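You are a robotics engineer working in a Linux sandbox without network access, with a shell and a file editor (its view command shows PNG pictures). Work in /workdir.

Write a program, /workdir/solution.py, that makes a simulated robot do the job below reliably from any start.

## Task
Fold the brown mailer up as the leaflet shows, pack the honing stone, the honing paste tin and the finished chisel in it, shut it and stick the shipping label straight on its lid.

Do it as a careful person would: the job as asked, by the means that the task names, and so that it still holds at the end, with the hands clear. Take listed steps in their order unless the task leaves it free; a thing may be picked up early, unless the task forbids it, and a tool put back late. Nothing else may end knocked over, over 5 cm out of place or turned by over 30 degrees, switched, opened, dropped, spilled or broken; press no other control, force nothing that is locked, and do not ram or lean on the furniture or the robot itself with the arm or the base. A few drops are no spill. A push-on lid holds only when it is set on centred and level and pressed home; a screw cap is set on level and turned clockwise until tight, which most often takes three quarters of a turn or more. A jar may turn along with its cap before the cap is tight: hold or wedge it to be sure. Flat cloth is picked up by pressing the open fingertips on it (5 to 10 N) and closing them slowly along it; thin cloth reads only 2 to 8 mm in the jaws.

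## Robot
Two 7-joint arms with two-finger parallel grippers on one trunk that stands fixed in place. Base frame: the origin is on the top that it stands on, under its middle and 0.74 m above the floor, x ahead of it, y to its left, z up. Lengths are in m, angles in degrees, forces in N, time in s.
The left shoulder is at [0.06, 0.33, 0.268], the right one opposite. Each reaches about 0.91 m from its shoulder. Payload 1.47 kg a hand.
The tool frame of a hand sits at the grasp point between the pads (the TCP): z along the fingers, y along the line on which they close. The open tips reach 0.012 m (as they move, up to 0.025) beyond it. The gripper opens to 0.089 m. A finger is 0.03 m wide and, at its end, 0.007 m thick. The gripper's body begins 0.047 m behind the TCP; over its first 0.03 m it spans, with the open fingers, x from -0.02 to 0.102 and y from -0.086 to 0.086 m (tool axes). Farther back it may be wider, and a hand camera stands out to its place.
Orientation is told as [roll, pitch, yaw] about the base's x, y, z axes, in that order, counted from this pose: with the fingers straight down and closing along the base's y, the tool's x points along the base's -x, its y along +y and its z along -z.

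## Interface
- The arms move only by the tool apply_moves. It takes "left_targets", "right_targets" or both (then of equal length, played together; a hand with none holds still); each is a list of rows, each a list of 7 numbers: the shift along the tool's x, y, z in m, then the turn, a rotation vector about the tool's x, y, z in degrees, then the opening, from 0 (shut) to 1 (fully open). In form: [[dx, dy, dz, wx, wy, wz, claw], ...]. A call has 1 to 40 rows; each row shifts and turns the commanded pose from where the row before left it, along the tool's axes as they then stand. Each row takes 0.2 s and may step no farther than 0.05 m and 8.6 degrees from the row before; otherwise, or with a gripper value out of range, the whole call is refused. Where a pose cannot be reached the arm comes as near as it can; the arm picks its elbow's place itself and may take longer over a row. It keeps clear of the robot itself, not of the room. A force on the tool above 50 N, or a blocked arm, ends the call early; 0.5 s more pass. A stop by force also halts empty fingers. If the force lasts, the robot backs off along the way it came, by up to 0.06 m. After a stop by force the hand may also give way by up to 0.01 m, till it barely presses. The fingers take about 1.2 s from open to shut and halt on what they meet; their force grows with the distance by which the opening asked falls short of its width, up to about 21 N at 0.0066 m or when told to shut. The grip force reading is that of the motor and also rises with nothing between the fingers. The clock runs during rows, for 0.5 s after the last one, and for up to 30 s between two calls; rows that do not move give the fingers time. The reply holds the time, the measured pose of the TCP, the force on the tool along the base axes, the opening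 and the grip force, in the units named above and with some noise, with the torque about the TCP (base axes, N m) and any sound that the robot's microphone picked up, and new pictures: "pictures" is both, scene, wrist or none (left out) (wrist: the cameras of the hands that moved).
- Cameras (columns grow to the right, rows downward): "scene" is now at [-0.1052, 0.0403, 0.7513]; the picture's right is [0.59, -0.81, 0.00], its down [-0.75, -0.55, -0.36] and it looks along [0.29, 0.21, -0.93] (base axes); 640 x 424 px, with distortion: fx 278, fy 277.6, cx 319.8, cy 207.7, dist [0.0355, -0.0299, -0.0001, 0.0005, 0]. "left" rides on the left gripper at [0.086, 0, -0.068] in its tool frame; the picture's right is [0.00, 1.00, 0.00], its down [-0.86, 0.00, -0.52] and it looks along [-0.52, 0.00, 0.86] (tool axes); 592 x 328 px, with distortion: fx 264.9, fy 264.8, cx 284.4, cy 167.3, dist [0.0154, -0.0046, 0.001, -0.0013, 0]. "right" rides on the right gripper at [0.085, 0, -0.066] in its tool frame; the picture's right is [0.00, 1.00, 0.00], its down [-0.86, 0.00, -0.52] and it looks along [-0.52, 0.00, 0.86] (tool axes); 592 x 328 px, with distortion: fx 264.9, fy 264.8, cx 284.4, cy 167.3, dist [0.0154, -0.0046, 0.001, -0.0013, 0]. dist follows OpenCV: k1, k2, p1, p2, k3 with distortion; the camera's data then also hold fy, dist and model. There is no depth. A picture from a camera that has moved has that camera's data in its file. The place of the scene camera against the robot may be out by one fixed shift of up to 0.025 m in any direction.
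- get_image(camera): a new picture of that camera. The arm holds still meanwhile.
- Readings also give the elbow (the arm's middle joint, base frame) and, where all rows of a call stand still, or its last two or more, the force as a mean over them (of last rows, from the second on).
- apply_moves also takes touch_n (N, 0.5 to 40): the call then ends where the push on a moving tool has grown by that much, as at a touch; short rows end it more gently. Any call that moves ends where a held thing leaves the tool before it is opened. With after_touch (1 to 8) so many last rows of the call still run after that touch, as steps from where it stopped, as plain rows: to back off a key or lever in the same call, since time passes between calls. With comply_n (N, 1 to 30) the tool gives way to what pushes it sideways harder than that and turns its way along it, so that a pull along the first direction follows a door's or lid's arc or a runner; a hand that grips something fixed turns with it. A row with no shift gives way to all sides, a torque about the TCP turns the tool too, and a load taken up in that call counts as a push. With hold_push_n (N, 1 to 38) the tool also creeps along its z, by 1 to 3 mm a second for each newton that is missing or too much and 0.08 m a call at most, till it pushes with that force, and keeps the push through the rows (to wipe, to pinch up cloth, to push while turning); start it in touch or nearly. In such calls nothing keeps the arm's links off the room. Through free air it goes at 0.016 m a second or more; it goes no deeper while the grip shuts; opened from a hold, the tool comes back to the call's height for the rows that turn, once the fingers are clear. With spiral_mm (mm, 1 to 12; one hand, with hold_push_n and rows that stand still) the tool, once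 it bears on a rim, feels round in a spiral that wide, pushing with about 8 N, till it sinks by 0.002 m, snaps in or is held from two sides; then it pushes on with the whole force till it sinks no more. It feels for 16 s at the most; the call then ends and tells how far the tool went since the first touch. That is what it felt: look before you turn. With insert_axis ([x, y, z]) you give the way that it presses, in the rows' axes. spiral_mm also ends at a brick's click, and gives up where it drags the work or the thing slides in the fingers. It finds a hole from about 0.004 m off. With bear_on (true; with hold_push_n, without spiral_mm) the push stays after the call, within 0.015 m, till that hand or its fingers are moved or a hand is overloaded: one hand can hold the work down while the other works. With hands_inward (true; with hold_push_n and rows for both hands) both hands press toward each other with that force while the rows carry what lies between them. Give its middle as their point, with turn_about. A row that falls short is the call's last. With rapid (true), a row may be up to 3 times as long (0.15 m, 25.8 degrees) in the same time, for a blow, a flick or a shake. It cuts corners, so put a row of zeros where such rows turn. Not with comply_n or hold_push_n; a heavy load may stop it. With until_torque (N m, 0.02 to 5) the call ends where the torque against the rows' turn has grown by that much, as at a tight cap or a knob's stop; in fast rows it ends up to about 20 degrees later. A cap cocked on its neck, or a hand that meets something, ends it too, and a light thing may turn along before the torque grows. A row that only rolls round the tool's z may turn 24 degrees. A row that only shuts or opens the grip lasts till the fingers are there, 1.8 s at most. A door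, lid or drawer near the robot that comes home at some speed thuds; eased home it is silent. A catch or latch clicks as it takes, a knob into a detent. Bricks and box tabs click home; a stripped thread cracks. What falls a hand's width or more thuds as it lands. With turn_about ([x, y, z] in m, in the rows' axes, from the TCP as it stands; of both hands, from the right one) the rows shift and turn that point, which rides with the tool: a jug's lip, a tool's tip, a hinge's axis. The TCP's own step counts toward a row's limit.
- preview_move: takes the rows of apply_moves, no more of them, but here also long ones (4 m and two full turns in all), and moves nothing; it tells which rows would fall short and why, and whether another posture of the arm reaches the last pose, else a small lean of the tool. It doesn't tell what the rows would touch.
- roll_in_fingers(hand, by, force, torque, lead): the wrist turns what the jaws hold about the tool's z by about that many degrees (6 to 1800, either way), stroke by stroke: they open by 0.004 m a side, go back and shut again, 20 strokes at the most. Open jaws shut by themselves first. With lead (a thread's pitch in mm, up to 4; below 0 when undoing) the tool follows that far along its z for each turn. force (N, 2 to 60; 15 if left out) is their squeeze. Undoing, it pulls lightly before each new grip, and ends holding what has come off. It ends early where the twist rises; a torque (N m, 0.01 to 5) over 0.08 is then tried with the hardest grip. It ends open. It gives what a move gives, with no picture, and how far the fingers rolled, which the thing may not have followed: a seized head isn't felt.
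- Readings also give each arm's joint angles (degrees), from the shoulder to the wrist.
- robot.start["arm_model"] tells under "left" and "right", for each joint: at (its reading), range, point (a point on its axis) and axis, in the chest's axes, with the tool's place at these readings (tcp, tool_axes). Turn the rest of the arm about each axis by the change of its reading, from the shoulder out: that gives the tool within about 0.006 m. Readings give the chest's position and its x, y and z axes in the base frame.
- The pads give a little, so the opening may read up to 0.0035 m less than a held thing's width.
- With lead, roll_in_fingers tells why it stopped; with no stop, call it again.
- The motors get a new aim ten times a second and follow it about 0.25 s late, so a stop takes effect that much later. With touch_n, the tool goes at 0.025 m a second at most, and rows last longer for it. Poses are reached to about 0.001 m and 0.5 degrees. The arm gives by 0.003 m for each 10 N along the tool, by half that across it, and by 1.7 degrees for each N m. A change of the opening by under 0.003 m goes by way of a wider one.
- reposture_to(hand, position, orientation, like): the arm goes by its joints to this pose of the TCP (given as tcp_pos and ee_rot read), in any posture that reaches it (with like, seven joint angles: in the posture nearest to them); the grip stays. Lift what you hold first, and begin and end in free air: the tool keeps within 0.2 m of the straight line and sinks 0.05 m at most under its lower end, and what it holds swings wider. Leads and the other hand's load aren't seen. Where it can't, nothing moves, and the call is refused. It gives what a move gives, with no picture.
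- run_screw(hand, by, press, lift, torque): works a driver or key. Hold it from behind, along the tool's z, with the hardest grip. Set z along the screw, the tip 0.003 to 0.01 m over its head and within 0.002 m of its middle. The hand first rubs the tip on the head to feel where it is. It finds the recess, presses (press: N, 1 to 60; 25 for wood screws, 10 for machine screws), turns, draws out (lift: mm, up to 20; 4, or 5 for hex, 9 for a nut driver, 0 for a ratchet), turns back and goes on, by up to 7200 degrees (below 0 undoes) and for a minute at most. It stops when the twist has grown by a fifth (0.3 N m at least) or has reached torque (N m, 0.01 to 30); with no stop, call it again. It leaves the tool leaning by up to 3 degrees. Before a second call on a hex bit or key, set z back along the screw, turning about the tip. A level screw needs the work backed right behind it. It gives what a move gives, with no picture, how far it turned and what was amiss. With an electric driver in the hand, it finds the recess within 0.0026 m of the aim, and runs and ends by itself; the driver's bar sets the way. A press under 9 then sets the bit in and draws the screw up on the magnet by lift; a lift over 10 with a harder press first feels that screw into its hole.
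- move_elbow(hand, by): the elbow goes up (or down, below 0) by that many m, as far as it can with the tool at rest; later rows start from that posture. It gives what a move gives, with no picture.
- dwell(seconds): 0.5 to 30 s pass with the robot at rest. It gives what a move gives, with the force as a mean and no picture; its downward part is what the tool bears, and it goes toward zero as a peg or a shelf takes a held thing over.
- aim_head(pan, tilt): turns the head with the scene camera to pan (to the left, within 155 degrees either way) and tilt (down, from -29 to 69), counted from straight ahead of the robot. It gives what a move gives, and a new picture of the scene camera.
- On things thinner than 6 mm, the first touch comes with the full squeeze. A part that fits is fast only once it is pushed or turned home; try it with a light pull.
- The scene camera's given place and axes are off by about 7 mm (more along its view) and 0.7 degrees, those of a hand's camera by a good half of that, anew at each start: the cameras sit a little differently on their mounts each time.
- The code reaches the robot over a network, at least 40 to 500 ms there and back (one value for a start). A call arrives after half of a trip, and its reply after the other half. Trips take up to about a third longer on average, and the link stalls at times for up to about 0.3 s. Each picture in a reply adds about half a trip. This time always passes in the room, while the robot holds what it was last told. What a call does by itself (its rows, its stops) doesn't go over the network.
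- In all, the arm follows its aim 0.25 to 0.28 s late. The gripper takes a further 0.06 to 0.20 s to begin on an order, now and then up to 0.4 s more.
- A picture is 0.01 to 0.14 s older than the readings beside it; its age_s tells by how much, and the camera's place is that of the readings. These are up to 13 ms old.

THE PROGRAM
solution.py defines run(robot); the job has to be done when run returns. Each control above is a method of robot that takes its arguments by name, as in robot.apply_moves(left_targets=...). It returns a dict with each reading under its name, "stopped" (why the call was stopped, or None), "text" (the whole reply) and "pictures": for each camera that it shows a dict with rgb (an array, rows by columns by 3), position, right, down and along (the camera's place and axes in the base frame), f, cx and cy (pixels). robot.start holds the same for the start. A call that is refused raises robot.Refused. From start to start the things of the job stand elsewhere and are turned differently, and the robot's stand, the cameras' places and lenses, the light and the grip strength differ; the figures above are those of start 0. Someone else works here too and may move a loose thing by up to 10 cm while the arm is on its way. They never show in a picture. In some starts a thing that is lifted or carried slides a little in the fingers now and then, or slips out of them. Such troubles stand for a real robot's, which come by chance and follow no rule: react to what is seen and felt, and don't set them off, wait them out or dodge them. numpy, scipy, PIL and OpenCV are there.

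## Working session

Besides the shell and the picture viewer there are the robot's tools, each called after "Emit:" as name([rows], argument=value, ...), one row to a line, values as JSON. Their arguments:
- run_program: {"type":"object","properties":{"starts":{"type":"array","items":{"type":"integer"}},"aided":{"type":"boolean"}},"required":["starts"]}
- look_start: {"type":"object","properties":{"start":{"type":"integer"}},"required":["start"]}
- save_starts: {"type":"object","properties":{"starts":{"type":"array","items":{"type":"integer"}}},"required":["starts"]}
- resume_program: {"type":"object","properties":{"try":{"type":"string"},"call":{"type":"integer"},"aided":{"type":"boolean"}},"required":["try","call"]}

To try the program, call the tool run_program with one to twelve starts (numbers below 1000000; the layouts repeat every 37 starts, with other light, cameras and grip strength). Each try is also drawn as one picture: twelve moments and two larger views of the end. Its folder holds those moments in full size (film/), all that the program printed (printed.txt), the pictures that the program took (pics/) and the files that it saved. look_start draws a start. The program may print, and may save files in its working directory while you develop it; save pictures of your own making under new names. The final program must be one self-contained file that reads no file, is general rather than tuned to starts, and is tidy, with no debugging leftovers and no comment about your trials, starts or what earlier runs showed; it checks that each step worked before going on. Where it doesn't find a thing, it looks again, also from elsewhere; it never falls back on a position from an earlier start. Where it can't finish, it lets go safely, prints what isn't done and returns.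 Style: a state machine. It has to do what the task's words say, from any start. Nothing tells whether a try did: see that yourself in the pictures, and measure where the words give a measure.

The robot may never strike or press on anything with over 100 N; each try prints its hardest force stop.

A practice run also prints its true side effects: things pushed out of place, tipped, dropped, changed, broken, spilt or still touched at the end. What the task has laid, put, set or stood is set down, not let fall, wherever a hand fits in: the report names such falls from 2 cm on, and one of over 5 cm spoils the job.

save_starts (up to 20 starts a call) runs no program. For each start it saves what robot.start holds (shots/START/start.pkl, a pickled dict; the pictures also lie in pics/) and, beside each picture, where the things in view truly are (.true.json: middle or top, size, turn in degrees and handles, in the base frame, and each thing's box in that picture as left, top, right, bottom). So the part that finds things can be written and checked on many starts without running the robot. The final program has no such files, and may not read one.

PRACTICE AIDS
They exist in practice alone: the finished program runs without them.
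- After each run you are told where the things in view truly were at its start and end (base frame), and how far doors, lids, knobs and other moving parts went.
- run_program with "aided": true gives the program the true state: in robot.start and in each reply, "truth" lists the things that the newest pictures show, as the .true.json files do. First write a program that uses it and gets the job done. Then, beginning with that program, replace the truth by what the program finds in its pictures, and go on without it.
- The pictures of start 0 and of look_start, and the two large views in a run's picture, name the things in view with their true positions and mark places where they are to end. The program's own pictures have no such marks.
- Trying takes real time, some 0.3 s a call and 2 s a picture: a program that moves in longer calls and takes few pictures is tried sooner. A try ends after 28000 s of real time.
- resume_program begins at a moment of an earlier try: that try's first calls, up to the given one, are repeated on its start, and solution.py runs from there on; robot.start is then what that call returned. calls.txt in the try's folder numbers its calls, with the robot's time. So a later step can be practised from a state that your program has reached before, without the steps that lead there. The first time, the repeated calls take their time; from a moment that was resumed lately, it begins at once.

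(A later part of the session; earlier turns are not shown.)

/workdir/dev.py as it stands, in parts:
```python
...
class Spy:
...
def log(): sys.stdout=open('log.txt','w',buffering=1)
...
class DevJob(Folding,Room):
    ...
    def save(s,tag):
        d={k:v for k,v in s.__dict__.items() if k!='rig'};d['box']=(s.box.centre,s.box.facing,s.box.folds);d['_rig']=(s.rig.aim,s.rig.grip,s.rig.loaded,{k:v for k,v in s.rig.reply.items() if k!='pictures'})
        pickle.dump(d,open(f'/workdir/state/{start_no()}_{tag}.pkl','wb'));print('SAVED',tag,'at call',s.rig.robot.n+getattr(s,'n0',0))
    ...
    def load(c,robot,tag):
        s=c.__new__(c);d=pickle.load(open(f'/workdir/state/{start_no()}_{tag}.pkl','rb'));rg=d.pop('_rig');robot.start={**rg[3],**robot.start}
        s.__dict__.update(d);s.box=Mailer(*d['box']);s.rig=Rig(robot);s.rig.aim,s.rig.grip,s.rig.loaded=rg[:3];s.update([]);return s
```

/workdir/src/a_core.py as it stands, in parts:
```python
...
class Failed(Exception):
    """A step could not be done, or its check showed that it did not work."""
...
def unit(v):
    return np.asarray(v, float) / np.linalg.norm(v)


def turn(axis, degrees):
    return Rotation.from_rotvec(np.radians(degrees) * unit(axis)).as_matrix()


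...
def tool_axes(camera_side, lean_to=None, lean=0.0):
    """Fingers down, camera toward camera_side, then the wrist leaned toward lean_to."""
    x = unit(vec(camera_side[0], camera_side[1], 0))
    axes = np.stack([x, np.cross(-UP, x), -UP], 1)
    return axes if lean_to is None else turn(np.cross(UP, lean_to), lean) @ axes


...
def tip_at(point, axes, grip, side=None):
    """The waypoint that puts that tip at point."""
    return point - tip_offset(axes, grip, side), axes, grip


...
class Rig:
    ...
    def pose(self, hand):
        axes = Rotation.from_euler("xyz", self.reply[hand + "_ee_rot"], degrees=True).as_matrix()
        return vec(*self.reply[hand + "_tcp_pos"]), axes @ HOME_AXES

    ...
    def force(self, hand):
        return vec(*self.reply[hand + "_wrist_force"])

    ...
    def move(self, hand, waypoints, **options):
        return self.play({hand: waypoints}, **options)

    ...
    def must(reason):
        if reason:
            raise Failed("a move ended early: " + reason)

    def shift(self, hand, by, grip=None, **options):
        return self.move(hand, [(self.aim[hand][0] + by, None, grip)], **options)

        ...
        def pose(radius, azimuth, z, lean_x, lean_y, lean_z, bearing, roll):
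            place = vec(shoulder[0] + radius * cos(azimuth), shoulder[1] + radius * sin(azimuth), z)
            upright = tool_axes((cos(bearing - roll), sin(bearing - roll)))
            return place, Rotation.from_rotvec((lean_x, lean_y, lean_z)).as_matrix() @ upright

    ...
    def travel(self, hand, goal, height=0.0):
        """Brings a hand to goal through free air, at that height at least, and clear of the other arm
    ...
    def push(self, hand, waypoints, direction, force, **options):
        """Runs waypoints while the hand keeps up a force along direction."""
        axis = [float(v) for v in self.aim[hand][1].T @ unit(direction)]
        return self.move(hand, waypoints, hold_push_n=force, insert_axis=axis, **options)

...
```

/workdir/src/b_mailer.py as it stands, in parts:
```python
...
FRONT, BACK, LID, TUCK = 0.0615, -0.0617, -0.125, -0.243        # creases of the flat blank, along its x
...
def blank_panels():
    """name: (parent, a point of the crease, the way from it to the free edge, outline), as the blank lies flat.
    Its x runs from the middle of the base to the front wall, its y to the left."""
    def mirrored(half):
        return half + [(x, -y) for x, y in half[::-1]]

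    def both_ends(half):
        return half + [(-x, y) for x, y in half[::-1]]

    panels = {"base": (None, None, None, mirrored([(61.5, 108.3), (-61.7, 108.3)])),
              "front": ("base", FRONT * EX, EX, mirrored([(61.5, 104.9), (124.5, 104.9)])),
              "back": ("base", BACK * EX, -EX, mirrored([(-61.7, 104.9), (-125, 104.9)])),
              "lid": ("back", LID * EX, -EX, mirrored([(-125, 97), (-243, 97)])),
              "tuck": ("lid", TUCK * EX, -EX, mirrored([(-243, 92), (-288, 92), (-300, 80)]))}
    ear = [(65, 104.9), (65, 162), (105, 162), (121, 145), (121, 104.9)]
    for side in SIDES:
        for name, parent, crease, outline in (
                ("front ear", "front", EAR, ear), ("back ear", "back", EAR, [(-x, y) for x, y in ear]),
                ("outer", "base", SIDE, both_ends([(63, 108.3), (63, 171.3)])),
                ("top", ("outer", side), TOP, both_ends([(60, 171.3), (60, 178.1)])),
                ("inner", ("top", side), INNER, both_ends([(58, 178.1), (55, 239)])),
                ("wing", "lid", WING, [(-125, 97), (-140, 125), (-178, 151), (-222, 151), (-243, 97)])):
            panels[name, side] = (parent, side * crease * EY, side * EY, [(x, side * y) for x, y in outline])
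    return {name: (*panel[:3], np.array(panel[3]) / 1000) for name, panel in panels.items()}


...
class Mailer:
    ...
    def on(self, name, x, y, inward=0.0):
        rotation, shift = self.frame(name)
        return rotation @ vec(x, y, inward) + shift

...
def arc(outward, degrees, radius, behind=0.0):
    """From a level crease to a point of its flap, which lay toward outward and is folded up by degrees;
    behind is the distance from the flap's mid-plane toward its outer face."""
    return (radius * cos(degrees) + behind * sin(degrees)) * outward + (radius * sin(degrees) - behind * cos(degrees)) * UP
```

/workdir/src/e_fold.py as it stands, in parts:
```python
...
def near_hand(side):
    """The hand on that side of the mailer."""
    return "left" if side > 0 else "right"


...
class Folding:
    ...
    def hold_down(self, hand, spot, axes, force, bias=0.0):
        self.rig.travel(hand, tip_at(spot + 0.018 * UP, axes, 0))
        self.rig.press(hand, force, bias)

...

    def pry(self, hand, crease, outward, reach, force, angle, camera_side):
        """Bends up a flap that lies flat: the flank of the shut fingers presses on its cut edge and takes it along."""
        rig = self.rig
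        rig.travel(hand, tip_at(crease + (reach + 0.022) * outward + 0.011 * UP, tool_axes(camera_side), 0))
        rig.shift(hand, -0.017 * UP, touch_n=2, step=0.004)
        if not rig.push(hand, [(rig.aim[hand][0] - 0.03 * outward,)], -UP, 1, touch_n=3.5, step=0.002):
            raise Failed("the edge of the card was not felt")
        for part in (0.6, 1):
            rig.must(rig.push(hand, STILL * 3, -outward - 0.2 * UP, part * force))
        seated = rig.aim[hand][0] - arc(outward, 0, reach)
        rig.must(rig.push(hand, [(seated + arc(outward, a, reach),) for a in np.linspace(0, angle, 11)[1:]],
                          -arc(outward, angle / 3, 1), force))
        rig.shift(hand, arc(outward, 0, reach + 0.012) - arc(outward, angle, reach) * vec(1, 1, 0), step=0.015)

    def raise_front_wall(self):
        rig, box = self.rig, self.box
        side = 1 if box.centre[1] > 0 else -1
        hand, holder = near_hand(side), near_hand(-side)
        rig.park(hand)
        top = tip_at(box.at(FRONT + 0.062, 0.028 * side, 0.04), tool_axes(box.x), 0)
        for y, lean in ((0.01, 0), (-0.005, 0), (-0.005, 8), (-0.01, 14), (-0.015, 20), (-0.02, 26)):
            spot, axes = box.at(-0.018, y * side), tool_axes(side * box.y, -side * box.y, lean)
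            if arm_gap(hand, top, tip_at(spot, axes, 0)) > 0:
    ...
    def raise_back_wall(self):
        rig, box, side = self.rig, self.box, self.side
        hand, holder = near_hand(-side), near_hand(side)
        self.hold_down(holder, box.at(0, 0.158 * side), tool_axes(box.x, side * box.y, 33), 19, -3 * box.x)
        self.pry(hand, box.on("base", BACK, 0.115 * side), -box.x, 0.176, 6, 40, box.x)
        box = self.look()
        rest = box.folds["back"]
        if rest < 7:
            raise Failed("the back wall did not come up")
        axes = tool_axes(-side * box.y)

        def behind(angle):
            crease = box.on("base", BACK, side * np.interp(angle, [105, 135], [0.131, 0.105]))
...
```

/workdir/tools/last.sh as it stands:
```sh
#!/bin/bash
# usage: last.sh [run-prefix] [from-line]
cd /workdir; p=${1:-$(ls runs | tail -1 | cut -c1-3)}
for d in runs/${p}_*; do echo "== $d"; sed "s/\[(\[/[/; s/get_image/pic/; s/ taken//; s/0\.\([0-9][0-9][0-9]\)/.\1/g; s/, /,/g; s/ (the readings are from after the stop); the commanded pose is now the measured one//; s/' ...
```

Emit:
resume_program(try="029_start33", call=26, aided=true)

```text
start 33: the program ran to its end; ended at 76 s after 13 calls; force stops 0; side effects: pk box left side is still touched; picture: runs/030_start33/film.png
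truly, at the start (base frame, m): brown mailer middle [0.321, 0.116, 0.002], turned 90.0 degrees; honing stone middle [0.418, -0.334, 0.009], turned -102.0 degrees; brown mailer inside top [0.317, 0.116, 0.003], turned 90.0 degrees; honing paste tin middle [0.411, -0.218, 0.009], turned -25.0 degrees; finished chisel middle [0.256, -0.209, 0.01], turned -154.0 degrees; shipping label middle [0.162, 0.565, 0.075], turned 71.0 degrees; brown mailer right front ear middle [0.412, 0.248, 0.002], turned to -0.0 degrees (shut 90.0, open 0.0); brown mailer right outer wall middle [0.321, 0.256, 0.002], turned to 0.0 degrees (shut 90.0, open 0.0); brown mailer right wall top middle [0.321, 0.29, 0.002], turned to 0.0 degrees (shut 90.0, open 0.0); brown mailer left inner wall middle [0.32, -0.094, 0.002], turned to 0.0 degrees (shut 90.0, open 0.0); brown mailer right inner wall middle [0.321, 0.325, 0.002], turned to 0.0 degrees (shut 90.0, open 0.0); brown mailer front wall middle [0.413, 0.115, 0.002], turned to 0.0 degrees (shut 90.0, open 0.0); brown mailer left wall top middle [0.32, -0.059, 0.002], turned to 0.0 degrees (shut 90.0, open 0.0); brown mailer left front ear middle [0.412, -0.017, 0.002], turned to -0.0 degrees (shut 90.0, open 0.0); brown mailer right back ear middle [0.229, 0.248, 0.002], turned to 0.0 degrees (shut 90.0, open 0.0); brown mailer left outer wall middle [0.32, -0.024, 0.002], turned to 0.0 degrees (shut 90.0, open 0.0)
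truly, at the end (base frame, m): brown mailer middle [0.347, 0.117, 0.002], turned 100.0 degrees; honing stone middle [0.418, -0.334, 0.009], turned -102.0 degrees; brown mailer inside top [0.343, 0.116, 0.003], turned 100.0 degrees; honing paste tin middle [0.411, -0.218, 0.009], turned -25.0 degrees; finished chisel middle [0.256, -0.209, 0.01], turned -154.0 degrees; brown mailer left wall top middle [0.377, -0.055, 0.001], turned to 0.9 degrees (shut 90.0, open 0.0); brown mailer left outer wall middle [0.371, -0.021, 0.001], turned to -0.1 degrees (shut 90.0, open 0.0); brown mailer left inner wall middle [0.383, -0.089, 0.002], turned to 0.0 degrees (shut 90.0, open 0.0); brown mailer left front ear middle [0.449, 0.0, 0.025], turned to 0.0 degrees (shut 90.0, open 0.0); brown mailer left back ear middle [0.279, -0.029, 0.002], turned to 0.1 degrees (shut 90.0, open 0.0); brown mailer left lid wing middle [0.185, -0.033, 0.002], turned to 0.0 degrees (shut 90.0, open 0.0); brown mailer tuck flap middle [0.079, 0.071, 0.002], turned to 0.0 degrees (shut 90.0, open 0.0); brown mailer lid middle [0.165, 0.086, 0.002], turned to 0.0 degrees (shut 90.0, open 0.0); brown mailer front wall middle [0.427, 0.131, 0.026], turned to 50.9 degrees (shut 90.0, open 0.0); brown mailer back wall middle [0.255, 0.101, 0.002], turned to -0.0 degrees (shut 90.0, open 0.0); brown mailer right lid wing middle [0.144, 0.204, 0.002], turned to 0.3 degrees (shut 90.0, open 0.0)
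truly, parts that move: brown mailer right front ear turns from 90 (shut) to 0 (open) degrees: -0 at the start, -0 to -0 on the way, -0 at the end; brown mailer right outer wall turns from 90 (shut) to 0 (open) degrees: 0 at the start, 0 to 0.2 on the way, 0.1 at the end; brown mailer right wall top turns from 90 (shut) to 0 (open) degrees: 0 at the start, 0 to 0 on the way, -0 at the end; brown mailer left inner wall turns from 90 (shut) to 0 (open) degrees: 0 at the start, 0 to 0 on the way, 0 at the end; brown mailer right inner wall turns from 90 (shut) to 0 (open) degrees: 0 at the start, 0 to 0 on the way, -0 at the end; brown mailer front wall turns from 90 (shut) to 0 (open) degrees: 0 at the start, 0 to 87.3 on the way, 50.9 at the end; brown mailer left wall top turns from 90 (shut) to 0 (open) degrees: 0 at the start, 0 to 0.9 on the way, 0.9 at the end; brown mailer left front ear turns from 90 (shut) to 0 (open) degrees: -0 at the start, -0 to -0 on the way, 0 at the end
```

```bash
cd /workdir; W=330 tools/last.sh
```

```text
== runs/030_start33
#1 56s travel:263<hold_down:27 r[382.5 -50.2 39.4] F=[-0.2,0.2,0.7] w=0.0 {front: 50.9}[.347,.117,.002],100.0,0)] 
#2 58s press:286<hold_down:28 r[381.1 -49.8 25.6] F=[-0.6,0.0,1.4] w=0.0 {front: 50.9}[.347,.117,.002],100.0,0)] row 5 (right hand): touch
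#3 59s push:281<press:288 r[381.2 -49.6 24.1] F=[-4.2,-4.1,19.2] w=0.0 {front: 50.9}[.347,.117,.002],100.0,0)] 
#4 61s push:281<press:292 r[380.9 -49.8 24.1] F=[1.9,4.4,18.5] w=0.0 {front: 50.9}[.347,.117,.002],100.0,0)] 
#5 62s push:281<press:292 r[380.9 -49.7 24. ] F=[1.4,-1.6,20.3] w=0.0 {front: 50.9}[.347,.117,.002],100.0,0)] 
#6 66s travel:263<pry:37 l[112.1 -42. 37.8] F=[0.7,-0.2,0.4] w=0.0 r[380.9 -49.7 24.2] F=[2.0,-1.0,18.1] w=0.0 {front: 50.9}[.347,.117,.002],100.0,0)] 
#7 68s pry:38<raise_back_wall:103 l[111.1 -40. 24.6] F=[-0.6,-0.1,0.8] w=0.0 r[380.9 -49.7 24.2] F=[2.3,-1.3,17.3] w=0.0 {front: 50.9}[.347,.117,.002],100.0,0)] row 5 (left hand): touch
#8 70s push:281<pry:39 l[115.1 -39.1 24.3] F=[0.8,0.4,0.3] w=0.0 r[380.8 -49.7 24.2] F=[2.1,-1.4,17.5] w=0.0 {front: 50.9}[.347,.117,.002],100.0,0)] row 4 (left hand): touch
#9 71s push:281<pry:42 l[117.6 -39.1 24.4] F=[-1.5,0.5,2.7] w=0.0 r[380.8 -49.7 24.2] F=[1.8,-1.1,17.7] w=0.0 {front: 50.9}[.347,.117,.002],100.0,0)] 
#10 72s push:281<pry:42 l[120. -39. 24.3] F=[-1.8,0.2,3.9] w=0.0 r[380.8 -49.7 24.2] F=[1.5,-1.4,18.6] w=0.0 {front: 50.9}[.347,.117,.002],100.0,0)] 
#11 75s push:281<pry:44 l[182.9 -27.3 130.8] F=[0.0,0.9,-0.2] w=0.0 r[380.8 -49.6 24.2] F=[1.5,-0.7,16.9] w=0.0 {front: 50.9}[.347,.117,.002],100.0,0)] 
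#12 76s pry:46<raise_back_wall:103 l[131.2 -37.1 131.5] F=[-0.1,-0.7,-0.2] w=0.0 r[380.8 -49.6 24.2] F=[2.3,-1.6,17.4] w=0.0 {front: 50.9}[.347,.117,.002],100.0,0)] 
#13 0s look:70<raise_back_wall:104 pic {front: 50.9}[.347,.117,.002],100.0,0)]
FAILED the back wall did not come up
28.781539916992188
```

```bash
cd /workdir; python3 - <<'E'
p='src/e_fold.py';s=open(p).read()
s=s.replace('''        if not rig.push(hand, [(rig.aim[hand][0] - 0.03 * outward,)], -UP, 1, touch_n=3.5, step=0.002):
            raise Failed("the edge of the card was not felt")
''','''        floor = rig.pose(hand)[0][2]
        for _ in range(6):
            before = rig.pose(hand)[0]
            level = vec(*rig.aim[hand][0][:2], rig.aim[hand][0][2] + floor + 0.0008 - before[2])
            felt = rig.move(hand, [(level,), (level - 0.008 * outward,)], touch_n=2.5, step=0.002)
            if felt and (before - rig.pose(hand)[0]) @ outward < 0.0008:
                break
        else:
            raise Failed("the edge of the card was not felt")
''')
open(p,'w').write(s)
E
```

```text
(no output)
```

Emit:
resume_program(try="029_start33", call=26, aided=true)

```text
start 33: the program ran to its end; ended at 79 s after 15 calls; force stops 0; side effects: pk box left side is still touched; picture: runs/031_start33/film.png
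truly, at the start (base frame, m): brown mailer middle [0.321, 0.116, 0.002], turned 90.0 degrees; honing stone middle [0.418, -0.334, 0.009], turned -102.0 degrees; brown mailer inside top [0.317, 0.116, 0.003], turned 90.0 degrees; honing paste tin middle [0.411, -0.218, 0.009], turned -25.0 degrees; finished chisel middle [0.256, -0.209, 0.01], turned -154.0 degrees; shipping label middle [0.162, 0.565, 0.075], turned 71.0 degrees; brown mailer right front ear middle [0.412, 0.248, 0.002], turned to -0.0 degrees (shut 90.0, open 0.0); brown mailer right outer wall middle [0.321, 0.256, 0.002], turned to 0.0 degrees (shut 90.0, open 0.0); brown mailer right wall top middle [0.321, 0.29, 0.002], turned to 0.0 degrees (shut 90.0, open 0.0); brown mailer left inner wall middle [0.32, -0.094, 0.002], turned to 0.0 degrees (shut 90.0, open 0.0); brown mailer right inner wall middle [0.321, 0.325, 0.002], turned to 0.0 degrees (shut 90.0, open 0.0); brown mailer front wall middle [0.413, 0.115, 0.002], turned to 0.0 degrees (shut 90.0, open 0.0); brown mailer left wall top middle [0.32, -0.059, 0.002], turned to 0.0 degrees (shut 90.0, open 0.0); brown mailer left front ear middle [0.412, -0.017, 0.002], turned to -0.0 degrees (shut 90.0, open 0.0); brown mailer right back ear middle [0.229, 0.248, 0.002], turned to 0.0 degrees (shut 90.0, open 0.0); brown mailer left outer wall middle [0.32, -0.024, 0.002], turned to 0.0 degrees (shut 90.0, open 0.0)
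truly, at the end (base frame, m): brown mailer middle [0.347, 0.117, 0.002], turned 100.0 degrees; honing stone middle [0.418, -0.334, 0.009], turned -102.0 degrees; brown mailer inside top [0.343, 0.116, 0.003], turned 100.0 degrees; honing paste tin middle [0.411, -0.218, 0.009], turned -25.0 degrees; finished chisel middle [0.256, -0.209, 0.01], turned -154.0 degrees; brown mailer left wall top middle [0.377, -0.055, 0.001], turned to 0.9 degrees (shut 90.0, open 0.0); brown mailer left outer wall middle [0.371, -0.021, 0.001], turned to -0.1 degrees (shut 90.0, open 0.0); brown mailer left inner wall middle [0.383, -0.089, 0.002], turned to -0.0 degrees (shut 90.0, open 0.0); brown mailer left front ear middle [0.449, 0.0, 0.025], turned to 0.0 degrees (shut 90.0, open 0.0); brown mailer left back ear middle [0.279, -0.029, 0.002], turned to 0.1 degrees (shut 90.0, open 0.0); brown mailer left lid wing middle [0.185, -0.033, 0.002], turned to 0.0 degrees (shut 90.0, open 0.0); brown mailer tuck flap middle [0.079, 0.071, 0.002], turned to 0.1 degrees (shut 90.0, open 0.0); brown mailer lid middle [0.165, 0.086, 0.002], turned to -0.0 degrees (shut 90.0, open 0.0); brown mailer front wall middle [0.427, 0.131, 0.026], turned to 50.9 degrees (shut 90.0, open 0.0); brown mailer back wall middle [0.255, 0.101, 0.002], turned to 0.0 degrees (shut 90.0, open 0.0); brown mailer right lid wing middle [0.144, 0.204, 0.002], turned to 0.3 degrees (shut 90.0, open 0.0)
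truly, parts that move: brown mailer right front ear turns from 90 (shut) to 0 (open) degrees: -0 at the start, -0 to -0 on the way, -0 at the end; brown mailer right outer wall turns from 90 (shut) to 0 (open) degrees: 0 at the start, 0 to 0.2 on the way, 0.1 at the end; brown mailer right wall top turns from 90 (shut) to 0 (open) degrees: 0 at the start, 0 to 0 on the way, -0 at the end; brown mailer left inner wall turns from 90 (shut) to 0 (open) degrees: 0 at the start, 0 to 0 on the way, -0 at the end; brown mailer right inner wall turns from 90 (shut) to 0 (open) degrees: 0 at the start, 0 to 0 on the way, -0 at the end; brown mailer front wall turns from 90 (shut) to 0 (open) degrees: 0 at the start, 0 to 50.9 on the way, 50.9 at the end; brown mailer left wall top turns from 90 (shut) to 0 (open) degrees: 0 at the start, 0 to 0.9 on the way, 0.9 at the end; brown mailer left front ear turns from 90 (shut) to 0 (open) degrees: -0 at the start, -0 to -0 on the way, 0 at the end
```

```bash
cd /workdir; W=330 tools/last.sh 031 6
```

```text
== runs/031_start33
#6 66s travel:263<pry:37 l[112.3 -41.2 37.4] F=[0.5,-0.2,0.3] w=0.0 r[381.2 -50. 24.1] F=[1.2,0.0,20.4] w=0.0 {front: 50.9}[.347,.117,.002],100.0,0)] 
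#7 68s pry:38<raise_back_wall:110 l[111.3 -39.9 24.6] F=[0.2,0.3,0.9] w=0.0 r[381.2 -50. 24. ] F=[1.9,-0.4,19.2] w=0.0 {front: 50.9}[.347,.117,.002],100.0,0)] row 5 (left hand): touch
#8 70s pry:43<raise_back_wall:110 l[118.9 -38. 25.3] F=[-0.2,0.2,-0.3] w=0.0 r[381.2 -50. 24. ] F=[2.5,-0.4,19.5] w=0.0 {front: 50.9}[.347,.117,.002],100.0,0)] 
#9 71s pry:43<raise_back_wall:110 l[122.8 -38.4 27. ] F=[-0.8,0.8,3.6] w=0.0 r[381.2 -49.9 24. ] F=[2.4,-1.0,19.7] w=0.0 {front: 50.9}[.347,.117,.002],100.0,0)] row 5 (left hand): touch
#10 72s pry:43<raise_back_wall:110 l[123. -38.4 27.3] F=[0.2,0.6,1.8] w=0.0 r[381.2 -49.9 24. ] F=[1.9,-1.0,20.1] w=0.0 {front: 50.9}[.347,.117,.002],100.0,0)] row 2 (left hand): touch
#11 73s push:281<pry:49 l[124.8 -38.3 27.3] F=[-0.7,0.1,3.8] w=0.0 r[381.2 -49.9 24. ] F=[2.1,0.9,19.7] w=0.0 {front: 50.9}[.347,.117,.002],100.0,0)] 
#12 75s push:281<pry:49 l[126.9 -38.3 27.4] F=[-1.9,-0.6,3.7] w=0.0 r[381.2 -49.9 24. ] F=[1.8,0.6,20.6] w=0.0 {front: 50.9}[.347,.117,.002],100.0,0)] 
#13 77s push:281<pry:51 l[190.2 -26.5 134.1] F=[-0.2,-0.4,0.0] w=0.0 r[381.1 -49.9 24. ] F=[2.1,-0.9,19.8] w=0.0 {front: 50.9}[.347,.117,.002],100.0,0)] 
#14 79s pry:53<raise_back_wall:110 l[137.4 -35.9 134.1] F=[0.5,0.1,0.2] w=0.0 r[381.1 -49.9 24. ] F=[2.0,0.0,19.6] w=0.0 {front: 50.9}[.347,.117,.002],100.0,0)] 
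#15 0s look:70<raise_back_wall:111 pic {front: 50.9}[.347,.117,.002],100.0,0)]
FAILED the back wall did not come up
32.390997648239136
```

```bash
cd /workdir; cat > solution.py <<'E'
import sys; sys.path.insert(0,'/workdir')
from dev import *
def run(robot):
    log();j=DevJob.load(Spy(robot),'front');t0=time.time();j.n0=26
    rig,box,side=j.rig,j.box,j.side
    hand, holder = near_hand(-side), near_hand(side)
    j.hold_down(holder, box.at(0, 0.158 * side), tool_axes(box.x, side * box.y, 33), 19,-3*box.x)
    def probe(spot,out,cam):
        rig.travel(hand, tip_at(spot + 0.021 * out + 0.012 * UP, tool_axes(cam), 0))
        rig.shift(hand, -0.017 * UP, touch_n=2, step=0.004)
        floor=rig.pose(hand)[0][2]
        for k in range(7):
            a=rig.aim[hand][0].copy();a[2]+=floor+0.0003-rig.pose(hand)[0][2]
            rig.move(hand,[(a-(0.004 if k==0 else 0.0012)*out,)]+STILL*2)
            print('    gap',((rig.tip(hand)-spot)@out-0.015)*1e3,'z',rig.tip(hand)[2]*1e3,'Fout',rig.force(hand)@out)
        rig.shift(hand,0.01*out+0.01*UP)
    n=unit(-54*box.x+21*side*box.y)
    probe(box.at(-0.2325,0.124*side),n,-n)
    probe(box.at(-0.2,0.151*side),side*box.y,box.y*side)
E
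```

```text
(no output)
```

Emit:
resume_program(try="029_start33", call=26, aided=true)

```text
start 33: the program ran to its end; ended at 91 s after 24 calls; force stops 0; side effects: pk box left side is still touched; picture: runs/032_start33/film.png
truly, at the start (base frame, m): brown mailer middle [0.321, 0.116, 0.002], turned 90.0 degrees; honing stone middle [0.418, -0.334, 0.009], turned -102.0 degrees; brown mailer inside top [0.317, 0.116, 0.003], turned 90.0 degrees; honing paste tin middle [0.411, -0.218, 0.009], turned -25.0 degrees; finished chisel middle [0.256, -0.209, 0.01], turned -154.0 degrees; shipping label middle [0.162, 0.565, 0.075], turned 71.0 degrees; brown mailer right front ear middle [0.412, 0.248, 0.002], turned to -0.0 degrees (shut 90.0, open 0.0); brown mailer right outer wall middle [0.321, 0.256, 0.002], turned to 0.0 degrees (shut 90.0, open 0.0); brown mailer right wall top middle [0.321, 0.29, 0.002], turned to 0.0 degrees (shut 90.0, open 0.0); brown mailer left inner wall middle [0.32, -0.094, 0.002], turned to 0.0 degrees (shut 90.0, open 0.0); brown mailer right inner wall middle [0.321, 0.325, 0.002], turned to 0.0 degrees (shut 90.0, open 0.0); brown mailer front wall middle [0.413, 0.115, 0.002], turned to 0.0 degrees (shut 90.0, open 0.0); brown mailer left wall top middle [0.32, -0.059, 0.002], turned to 0.0 degrees (shut 90.0, open 0.0); brown mailer left front ear middle [0.412, -0.017, 0.002], turned to -0.0 degrees (shut 90.0, open 0.0); brown mailer right back ear middle [0.229, 0.248, 0.002], turned to 0.0 degrees (shut 90.0, open 0.0); brown mailer left outer wall middle [0.32, -0.024, 0.002], turned to 0.0 degrees (shut 90.0, open 0.0)
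truly, at the end (base frame, m): brown mailer middle [0.349, 0.118, 0.002], turned 99.0 degrees; honing stone middle [0.418, -0.334, 0.009], turned -102.0 degrees; brown mailer inside top [0.345, 0.118, 0.003], turned 99.0 degrees; honing paste tin middle [0.411, -0.218, 0.009], turned -25.0 degrees; finished chisel middle [0.256, -0.209, 0.01], turned -154.0 degrees; shipping label middle [0.162, 0.565, 0.075], turned 71.0 degrees; brown mailer left wall top middle [0.377, -0.054, 0.001], turned to 0.9 degrees (shut 90.0, open 0.0); brown mailer left outer wall middle [0.371, -0.02, 0.001], turned to -0.1 degrees (shut 90.0, open 0.0); brown mailer left inner wall middle [0.382, -0.088, 0.002], turned to -0.0 degrees (shut 90.0, open 0.0); brown mailer left lid wing middle [0.185, -0.03, 0.002], turned to 0.8 degrees (shut 90.0, open 0.0); brown mailer left front ear middle [0.45, 0.0, 0.025], turned to 0.0 degrees (shut 90.0, open 0.0); brown mailer left back ear middle [0.279, -0.027, 0.002], turned to 0.1 degrees (shut 90.0, open 0.0); brown mailer lid middle [0.167, 0.089, 0.002], turned to 0.0 degrees (shut 90.0, open 0.0); brown mailer front wall middle [0.429, 0.131, 0.026], turned to 50.8 degrees (shut 90.0, open 0.0); brown mailer tuck flap middle [0.08, 0.075, 0.002], turned to -0.0 degrees (shut 90.0, open 0.0); brown mailer back wall middle [0.257, 0.103, 0.002], turned to -0.0 degrees (shut 90.0, open 0.0)
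truly, parts that move: brown mailer right front ear turns from 90 (shut) to 0 (open) degrees: -0 at the start, -0 to -0 on the way, -0 at the end; brown mailer right outer wall turns from 90 (shut) to 0 (open) degrees: 0 at the start, 0 to 0.2 on the way, 0.1 at the end; brown mailer right wall top turns from 90 (shut) to 0 (open) degrees: 0 at the start, 0 to 0 on the way, -0 at the end; brown mailer left inner wall turns from 90 (shut) to 0 (open) degrees: 0 at the start, 0 to 0 on the way, -0 at the end; brown mailer right inner wall turns from 90 (shut) to 0 (open) degrees: 0 at the start, 0 to 0 on the way, -0 at the end; brown mailer front wall turns from 90 (shut) to 0 (open) degrees: 0 at the start, 0 to 50.9 on the way, 50.8 at the end; brown mailer left wall top turns from 90 (shut) to 0 (open) degrees: 0 at the start, 0 to 0.9 on the way, 0.9 at the end; brown mailer left front ear turns from 90 (shut) to 0 (open) degrees: -0 at the start, -0 to -0 on the way, 0 at the end
```

```bash
cd /workdir; W=75 tools/last.sh 032 5
```

```text
== runs/032_start33
#5 66s travel:263<probe:9 l[121.9 -54.9 37.5] F=[0.5,-0.3,0.1] w=0.0 r[381.
#6 67s probe:10 l[121.8 -54.6 24.5] F=[-0.1,0.1,1.0] w=0.0 r[381.6 -50.3 24
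#7 68s probe:14 l[125.2 -52.9 24.5] F=[-0.3,0.0,0.0] w=0.0 r[381.6 -50.3 24
 gap 1.4095682834646475 z .2000370110071016 Fout .2563366442860473
#8 70s probe:14 l[125.4 -52.5 24.8] F=[-0.3,1.5,-0.4] w=0.0 r[381.6 -50.3 2
 gap 1.0308673391652285 z .5000370110070997 Fout -.5229502861216242
#9 71s probe:14 l[126.3 -51.2 24.9] F=[0.5,0.7,-0.4] w=0.0 r[381.6 -50.3 24
 gap -.41352460004621255 z .6000370110070992 Fout -.7908949746669922
#10 72s probe:14 l[127.7 -50.8 25. ] F=[0.5,-0.8,0.4] w=0.0 r[381.6 -50.3 2
 gap -1.8175721214898268 z .700037011007102 Fout -.011608044259320703
#11 73s probe:14 l[128.3 -50. 24.3] F=[-0.2,0.1,0.9] w=0.0 r[381.6 -50.3 24
 gap -2.7458651062793327 z 3.7011007099352344e-05 Fout .11893863416352012
#12 75s probe:14 l[129.3 -49.2 24.3] F=[-2.3,-1.3,0.6] w=0.0 r[381.6 -50.3 
 gap -3.9736776385320955 z .00018505469731242008 Fout 2.640629612546345
#13 76s probe:14 l[129.2 -49.2 25.3] F=[-3.6,-2.0,0.7] w=0.0 r[381.6 -50.3 
 gap -3.845969947304994 z 1.000296086929451 Fout 4.11508897197613
#14 77s probe:16 l[122.3 -53. 35.4] F=[-0.2,-0.4,0.6] w=0.0 r[381.6 -50.3 2
#15 81s travel:263<probe:9 l[179.5 -86.9 34.7] F=[0.0,-0.3,0.3] w=0.0 r[381
#16 82s probe:10 l[179.8 -86.5 24.6] F=[-0.4,-0.4,1.2] w=0.0 r[381.6 -50.3 
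#17 83s probe:14 l[178.7 -83.1 25.3] F=[0.9,-0.4,1.2] w=0.0 r[381.6 -50.3 2
 gap 2.1079508717744 z 1.0001480439156898 Fout .5509171632384324
#18 85s probe:14 l[178.3 -82.2 24.5] F=[0.3,-0.1,-0.4] w=0.0 r[381.6 -50.3 
 gap 1.1519581698414203 z .20014804391569122 Fout .15081717921053847
#19 86s probe:14 l[178.1 -81.1 25.4] F=[0.6,0.0,0.0] w=0.0 r[381.6 -50.3 24
 gap .03393525243063078 z 1.1001480439156892 Fout .10470310720744298
#20 87s probe:14 l[178.1 -80.3 24.8] F=[0.8,-0.2,0.8] w=0.0 r[381.6 -50.3 2
 gap -.7537897524239126 z .5001480439156893 Fout .3365353941568913
#21 88s probe:14 l[178.1 -79.9 25. ] F=[0.8,-2.0,-0.2] w=0.0 r[381.6 -50.3 
 gap -1.1052410501821535 z .7001850546973186 Fout 2.108916655079597
#22 89s probe:14 l[177.8 -78.3 24.6] F=[1.0,-3.5,0.2] w=0.0 r[381.5 -50. 24
 gap -2.690631538017794 z .30029608692945176 Fout 3.620802074917666
#23 91s probe:14 l[177.8 -77.5 25.2] F=[0.9,-3.5,-0.2] w=0.0 r[381.5 -49.8 
 gap -3.478504586267141 z .9002960869294516 Fout 3.603351557049759
#24 92s probe:16 l[180. -86. 35.1] F=[0.1,-0.4,0.2] w=0.0 r[381.5 -49.8 24.
```

```bash
cd /workdir; python3 - <<'E'
p='src/e_fold.py';s=open(p).read()
a=s.index('    def pry(');b=s.index('    def raise_front_wall')
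s=s[:a]+'''    def pry(self, hand, crease, outward, reach, force, angle, camera_side, slant=0.0):
        """Bends up a flap that lies flat: the flank of the shut fingers presses on its cut edge and takes it along.
        slant is the angle by which that edge is turned against the crease."""
        rig = self.rig

        def axes(raised):
            return turn(UP, slant * cos(raised)) @ tool_axes(camera_side)
        normal = turn(UP, slant) @ outward
        rig.travel(hand, tip_at(crease + reach * outward + 0.021 * normal + 0.011 * UP, axes(0), 0))
        rig.shift(hand, -0.017 * UP, touch_n=2, step=0.004)
        floor = rig.pose(hand)[0][2]
        for _ in range(6):
            before = rig.pose(hand)[0]
            level = rig.aim[hand][0] + (floor + 0.0005 - before[2]) * UP
            felt = rig.move(hand, [(level,), (level - 0.009 * normal,)], touch_n=2.5, step=0.002)
            if felt and (before - rig.pose(hand)[0]) @ normal < 0.0012:
                break
        else:
            raise Failed("the edge of the card was not felt")
        for part in (0.6, 1):
            rig.must(rig.push(hand, STILL * 3, -outward - 0.2 * UP, part * force))
        seated = rig.aim[hand][0] - arc(outward, 0, reach)
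        rig.must(rig.push(hand, [(seated + arc(outward, a, reach), axes(a)) for a in np.linspace(0, angle, 11)[1:]],
                          -arc(outward, angle / 3, 1), force))
        rig.shift(hand, arc(outward, 0, reach + 0.012) - arc(outward, angle, reach) * vec(1, 1, 0), step=0.015)

'''+s[b:]
s=s.replace('self.pry(hand, box.on("base", BACK, 0.115 * side), -box.x, 0.176, 6, 40, box.x)','self.pry(hand, box.on("base", BACK, 0.124 * side), -box.x, 0.168, 6, 40, box.x, -21 * side)')
open(p,'w').write(s)
p='src/b_mailer.py';s=open(p).read()
s=s.replace("(-178, 151), (-222, 151), (-243, 97)","(-178, 150), (-219, 150), (-240, 97)")
open(p,'w').write(s)
E
cat > solution.py <<'E'
import sys; sys.path.insert(0,'/workdir')
from dev import *
def run(robot):
    log();j=DevJob.load(Spy(robot),'front');t0=time.time();j.n0=26
    try:
        j.raise_back_wall();j.save('back')
    except Failed as e: print('FAILED',e)
    print(time.time()-t0)
E
```

```text
(no output)
```

Emit:
resume_program(try="029_start33", call=26, aided=true)

```text
start 33: the program ran to its end; ended at 79 s after 14 calls; force stops 0; side effects: pk box left side is still touched; picture: runs/033_start33/film.png
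truly, at the start (base frame, m): brown mailer middle [0.321, 0.116, 0.002], turned 90.0 degrees; honing stone middle [0.418, -0.334, 0.009], turned -102.0 degrees; brown mailer inside top [0.317, 0.116, 0.003], turned 90.0 degrees; honing paste tin middle [0.411, -0.218, 0.009], turned -25.0 degrees; finished chisel middle [0.256, -0.209, 0.01], turned -154.0 degrees; shipping label middle [0.162, 0.565, 0.075], turned 71.0 degrees; brown mailer right front ear middle [0.412, 0.248, 0.002], turned to -0.0 degrees (shut 90.0, open 0.0); brown mailer right outer wall middle [0.321, 0.256, 0.002], turned to 0.0 degrees (shut 90.0, open 0.0); brown mailer right wall top middle [0.321, 0.29, 0.002], turned to 0.0 degrees (shut 90.0, open 0.0); brown mailer left inner wall middle [0.32, -0.094, 0.002], turned to 0.0 degrees (shut 90.0, open 0.0); brown mailer right inner wall middle [0.321, 0.325, 0.002], turned to 0.0 degrees (shut 90.0, open 0.0); brown mailer front wall middle [0.413, 0.115, 0.002], turned to 0.0 degrees (shut 90.0, open 0.0); brown mailer left wall top middle [0.32, -0.059, 0.002], turned to 0.0 degrees (shut 90.0, open 0.0); brown mailer left front ear middle [0.412, -0.017, 0.002], turned to -0.0 degrees (shut 90.0, open 0.0); brown mailer right back ear middle [0.229, 0.248, 0.002], turned to 0.0 degrees (shut 90.0, open 0.0); brown mailer left outer wall middle [0.32, -0.024, 0.002], turned to 0.0 degrees (shut 90.0, open 0.0)
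truly, at the end (base frame, m): brown mailer middle [0.347, 0.118, 0.002], turned 100.0 degrees; honing stone middle [0.418, -0.334, 0.009], turned -102.0 degrees; brown mailer inside top [0.343, 0.117, 0.003], turned 100.0 degrees; honing paste tin middle [0.411, -0.218, 0.009], turned -25.0 degrees; finished chisel middle [0.256, -0.209, 0.01], turned -154.0 degrees; brown mailer left wall top middle [0.377, -0.055, 0.001], turned to 0.9 degrees (shut 90.0, open 0.0); brown mailer left outer wall middle [0.371, -0.02, 0.001], turned to -0.1 degrees (shut 90.0, open 0.0); brown mailer left inner wall middle [0.383, -0.089, 0.002], turned to 0.0 degrees (shut 90.0, open 0.0); brown mailer left front ear middle [0.449, 0.001, 0.025], turned to 0.0 degrees (shut 90.0, open 0.0); brown mailer left back ear middle [0.279, -0.028, 0.002], turned to 0.1 degrees (shut 90.0, open 0.0); brown mailer left lid wing middle [0.185, -0.032, 0.002], turned to 0.6 degrees (shut 90.0, open 0.0); brown mailer tuck flap middle [0.079, 0.072, 0.002], turned to -0.2 degrees (shut 90.0, open 0.0); brown mailer front wall middle [0.428, 0.131, 0.026], turned to 50.8 degrees (shut 90.0, open 0.0); brown mailer lid middle [0.166, 0.086, 0.002], turned to 0.2 degrees (shut 90.0, open 0.0); brown mailer back wall middle [0.256, 0.102, 0.002], turned to -0.0 degrees (shut 90.0, open 0.0); brown mailer right lid wing middle [0.144, 0.205, 0.002], turned to 0.3 degrees (shut 90.0, open 0.0)
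truly, parts that move: brown mailer right front ear turns from 90 (shut) to 0 (open) degrees: -0 at the start, -0 to -0 on the way, -0 at the end; brown mailer right outer wall turns from 90 (shut) to 0 (open) degrees: 0 at the start, 0 to 0.2 on the way, 0.1 at the end; brown mailer right wall top turns from 90 (shut) to 0 (open) degrees: 0 at the start, 0 to 0 on the way, -0 at the end; brown mailer left inner wall turns from 90 (shut) to 0 (open) degrees: 0 at the start, 0 to 0 on the way, 0 at the end; brown mailer right inner wall turns from 90 (shut) to 0 (open) degrees: 0 at the start, 0 to 0 on the way, -0 at the end; brown mailer front wall turns from 90 (shut) to 0 (open) degrees: 0 at the start, 0 to 50.9 on the way, 50.8 at the end; brown mailer left wall top turns from 90 (shut) to 0 (open) degrees: 0 at the start, 0 to 0.9 on the way, 0.9 at the end; brown mailer left front ear turns from 90 (shut) to 0 (open) degrees: -0 at the start, -0 to -0 on the way, 0 at the end
```

```bash
cd /workdir; W=260 tools/last.sh 033 5
```

```text
== runs/033_start33
#5 62s push:281<press:292 r[380.9 -50.5 24.1] F=[1.1,-0.7,20.1] w=0.0 {front: 50.9}[.347,.117,.002],100.0,0)] 
#6 67s travel:263<pry:42 l[124.2 -55.6 37.6] F=[0.4,-0.4,0.3] w=0.0 r[380.8 -50.5 24.1] F=[1.1,-1.1,19.7] w=0.0 {front: 50.9}[.347,.117,.002],100.0,0)] 
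#7 69s pry:43<raise_back_wall:115 l[123.9 -55.2 24.4] F=[0.2,0.9,2.6] w=0.0 r[380.8 -50.5 24.1] F=[1.8,-0.3,18.9] w=0.0 {front: 50.9}[.347,.117,.002],100.0,0)] row 5 (left hand): touch
#8 71s pry:48<raise_back_wall:115 l[129.9 -50.4 24.7] F=[-0.7,-0.1,-0.3] w=0.0 r[380.8 -50.5 24.1] F=[2.4,-0.5,19.3] w=0.0 {front: 50.8}[.347,.117,.002],100.0,0)] row 6 (left hand): touch
#9 72s pry:48<raise_back_wall:115 l[129.9 -50.4 24.6] F=[-1.0,-0.9,0.1] w=0.0 r[380.8 -50.5 24.1] F=[2.1,-0.4,20.0] w=0.0 {front: 50.8}[.347,.117,.002],100.0,0)] row 4 (left hand): touch
#10 73s push:281<pry:54 l[130.2 -50.7 24.5] F=[-4.3,-0.5,0.8] w=0.0 r[380.8 -50.5 24.1] F=[1.8,-0.9,19.9] w=0.0 {front: 50.8}[.347,.117,.002],100.0,0)] 
#11 75s push:281<pry:54 l[130.2 -50.6 24.6] F=[-4.6,-2.0,0.5] w=0.0 r[380.8 -50.5 24.1] F=[2.6,-0.6,20.1] w=0.0 {front: 50.8}[.347,.117,.002],100.0,0)] 
#12 77s push:281<pry:56 l[179.4 -42.1 130.8] F=[0.0,-0.4,0.6] w=0.0 r[380.9 -50.4 24.1] F=[1.9,1.0,20.1] w=0.0 {front: 50.8}[.347,.118,.002],100.0,0)] 
#13 79s pry:58<raise_back_wall:115 l[129.7 -52. 130.3] F=[0.0,-0.2,-0.2] w=0.0 r[380.9 -50.4 24.1] F=[1.7,0.6,19.8] w=0.0 {front: 50.8}[.347,.118,.002],100.0,0)] 
#14 0s look:70<raise_back_wall:116 pic {front: 50.8}[.347,.118,.002],100.0,0)]
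FAILED the back wall did not come up
37.26640343666077
```

```bash
cd /workdir; python3 - <<'E'
p='src/e_fold.py';s=open(p).read()
s=s.replace('''        rig.must(rig.push(hand, [(seated + arc(outward, a, reach), axes(a)) for a in np.linspace(0, angle, 11)[1:]],
                          -arc(outward, angle / 3, 1), force))
''','''        for aa in ((0.5,1,1.5),(2,3,4),(5,6,7),(9,11,13),(16,19,22),(26,30,34),(37,40)):
            rig.must(rig.push(hand, [(seated + arc(outward, a, reach), axes(a)) for a in aa],
                          -arc(outward, aa[0] / 3, 1), force))
''')
s=s.replace("0.168, 6, 40","0.168, 7, 40")
open(p,'w').write(s)
E
```

```text
(no output)
```

Emit:
resume_program(try="029_start33", call=26, aided=true)

```text
start 33: the program ran to its end; ended at 84 s after 20 calls; force stops 0; side effects: pk box left side is still touched; picture: runs/034_start33/film.png
truly, at the start (base frame, m): brown mailer middle [0.321, 0.116, 0.002], turned 90.0 degrees; honing stone middle [0.418, -0.334, 0.009], turned -102.0 degrees; brown mailer inside top [0.317, 0.116, 0.003], turned 90.0 degrees; honing paste tin middle [0.411, -0.218, 0.009], turned -25.0 degrees; finished chisel middle [0.256, -0.209, 0.01], turned -154.0 degrees; shipping label middle [0.162, 0.565, 0.075], turned 71.0 degrees; brown mailer right front ear middle [0.412, 0.248, 0.002], turned to -0.0 degrees (shut 90.0, open 0.0); brown mailer right outer wall middle [0.321, 0.256, 0.002], turned to 0.0 degrees (shut 90.0, open 0.0); brown mailer right wall top middle [0.321, 0.29, 0.002], turned to 0.0 degrees (shut 90.0, open 0.0); brown mailer left inner wall middle [0.32, -0.094, 0.002], turned to 0.0 degrees (shut 90.0, open 0.0); brown mailer right inner wall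 middle [0.321, 0.325, 0.002], turned to 0.0 degrees (shut 90.0, open 0.0); brown mailer front wall middle [0.413, 0.115, 0.002], turned to 0.0 degrees (shut 90.0, open 0.0); brown mailer left wall top middle [0.32, -0.059, 0.002], turned to 0.0 degrees (shut 90.0, open 0.0); brown mailer left front ear middle [0.412, -0.017, 0.002], turned to -0.0 degrees (shut 90.0, open 0.0); brown mailer right back ear middle [0.229, 0.248, 0.002], turned to 0.0 degrees (shut 90.0, open 0.0); brown mailer left outer wall middle [0.32, -0.024, 0.002], turned to 0.0 degrees (shut 90.0, open 0.0)
truly, at the end (base frame, m): brown mailer middle [0.347, 0.117, 0.002], turned 100.0 degrees; honing stone middle [0.418, -0.334, 0.009], turned -102.0 degrees; brown mailer inside top [0.343, 0.117, 0.003], turned 100.0 degrees; honing paste tin middle [0.411, -0.218, 0.009], turned -25.0 degrees; finished chisel middle [0.256, -0.209, 0.01], turned -154.0 degrees; brown mailer left wall top middle [0.377, -0.055, 0.001], turned to 0.9 degrees (shut 90.0, open 0.0); brown mailer left outer wall middle [0.371, -0.021, 0.001], turned to -0.1 degrees (shut 90.0, open 0.0); brown mailer left inner wall middle [0.383, -0.089, 0.002], turned to -0.0 degrees (shut 90.0, open 0.0); brown mailer left front ear middle [0.449, 0.0, 0.025], turned to 0.0 degrees (shut 90.0, open 0.0); brown mailer left back ear middle [0.279, -0.029, 0.002], turned to 0.1 degrees (shut 90.0, open 0.0); brown mailer left lid wing middle [0.185, -0.033, 0.002], turned to 0.5 degrees (shut 90.0, open 0.0); brown mailer tuck flap middle [0.079, 0.072, 0.002], turned to 0.2 degrees (shut 90.0, open 0.0); brown mailer front wall middle [0.427, 0.131, 0.026], turned to 50.8 degrees (shut 90.0, open 0.0); brown mailer lid middle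 [0.166, 0.086, 0.002], turned to -0.3 degrees (shut 90.0, open 0.0); brown mailer back wall middle [0.256, 0.102, 0.002], turned to 0.2 degrees (shut 90.0, open 0.0); brown mailer right lid wing middle [0.144, 0.205, 0.002], turned to 0.2 degrees (shut 90.0, open 0.0)
truly, parts that move: brown mailer right front ear turns from 90 (shut) to 0 (open) degrees: -0 at the start, -0 to -0 on the way, -0 at the end; brown mailer right outer wall turns from 90 (shut) to 0 (open) degrees: 0 at the start, 0 to 0.2 on the way, 0.1 at the end; brown mailer right wall top turns from 90 (shut) to 0 (open) degrees: 0 at the start, 0 to 0 on the way, -0 at the end; brown mailer left inner wall turns from 90 (shut) to 0 (open) degrees: 0 at the start, 0 to 0 on the way, -0 at the end; brown mailer right inner wall turns from 90 (shut) to 0 (open) degrees: 0 at the start, 0 to 0 on the way, -0 at the end; brown mailer front wall turns from 90 (shut) to 0 (open) degrees: 0 at the start, 0 to 50.9 on the way, 50.8 at the end; brown mailer left wall top turns from 90 (shut) to 0 (open) degrees: 0 at the start, 0 to 0.9 on the way, 0.9 at the end; brown mailer left front ear turns from 90 (shut) to 0 (open) degrees: -0 at the start, -0 to -0 on the way, 0 at the end
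```

```bash
cd /workdir; W=260 tools/last.sh 034 9 | sed 's/r\[[^]]*\] F=[^ ]* w=0.0//; s/push:281<//'
```

```text
== runs/034_start33
#9 72s pry:48<raise_back_wall:116 l[130.1 -51.1 24.8] F=[0.0,-0.2,-0.1] w=0.2  {front: 50.8}[.347,.117,.002],100.0,0)] row 4 (left hand): touch
#10 73s pry:54 l[130.2 -51. 24.8] F=[-4.2,-0.2,0.7] w=0.2  {front: 50.8}[.347,.117,.002],100.0,0)] 
#11 74s pry:54 l[130.4 -51. 24.7] F=[-5.4,-2.2,0.5] w=0.2  {front: 50.8}[.347,.117,.002],100.0,0)] 
#12 76s pry:57 l[130.5 -51.1 29. ] F=[-6.0,-1.1,0.6] w=0.2  {front: 50.8,back: 1.0}[.347,.117,.002],100.0,0)] 
#13 77s pry:57 l[130.9 -50.7 36. ] F=[-5.4,-1.1,-0.4] w=0.2  {-lid wing: 1.8,lid: 1.8,front: 50.8,back: 2.5}[.347,.117,.002],100.0,0)] 
#14 78s pry:57 l[131.9 -50.8 45.2] F=[-5.0,-1.6,0.4] w=0.2  {-lid wing: 3.2,lid: 3.5,front: 50.8,back: 4.4}[.347,.117,.002],100.0,0)] 
#15 79s pry:57 l[134.9 -50.5 62.4] F=[-3.5,-1.5,-0.1] w=0.2  {-lid wing: 4.6,lid: 6.5,front: 50.8,back: 8.3}[.347,.117,.002],100.0,0)] 
#16 80s pry:57 l[144.5 -47.6 88.2] F=[0.2,0.9,0.0] w=0.2  {front: 50.8}[.347,.117,.002],100.0,0)] 
#17 82s pry:57 l[166.9 -45.4 117.6] F=[0.9,0.4,-0.4] w=0.2  {front: 50.8}[.347,.117,.002],100.0,0)] 
#18 83s pry:57 l[174.6 -43.1 131.3] F=[-0.5,0.0,1.7] w=0.2  {front: 50.8}[.347,.117,.002],100.0,0)] 
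#19 84s pry:59<raise_back_wall:116 l[124.3 -53. 130.4] F=[0.2,0.2,0.2] w=0.2  {front: 50.8}[.347,.117,.002],100.0,0)] 
#20 0s look:70<raise_back_wall:117 pic {front: 50.8}[.347,.117,.002],100.0,0)]
FAILED the back wall did not come up
4.77368187904358
```

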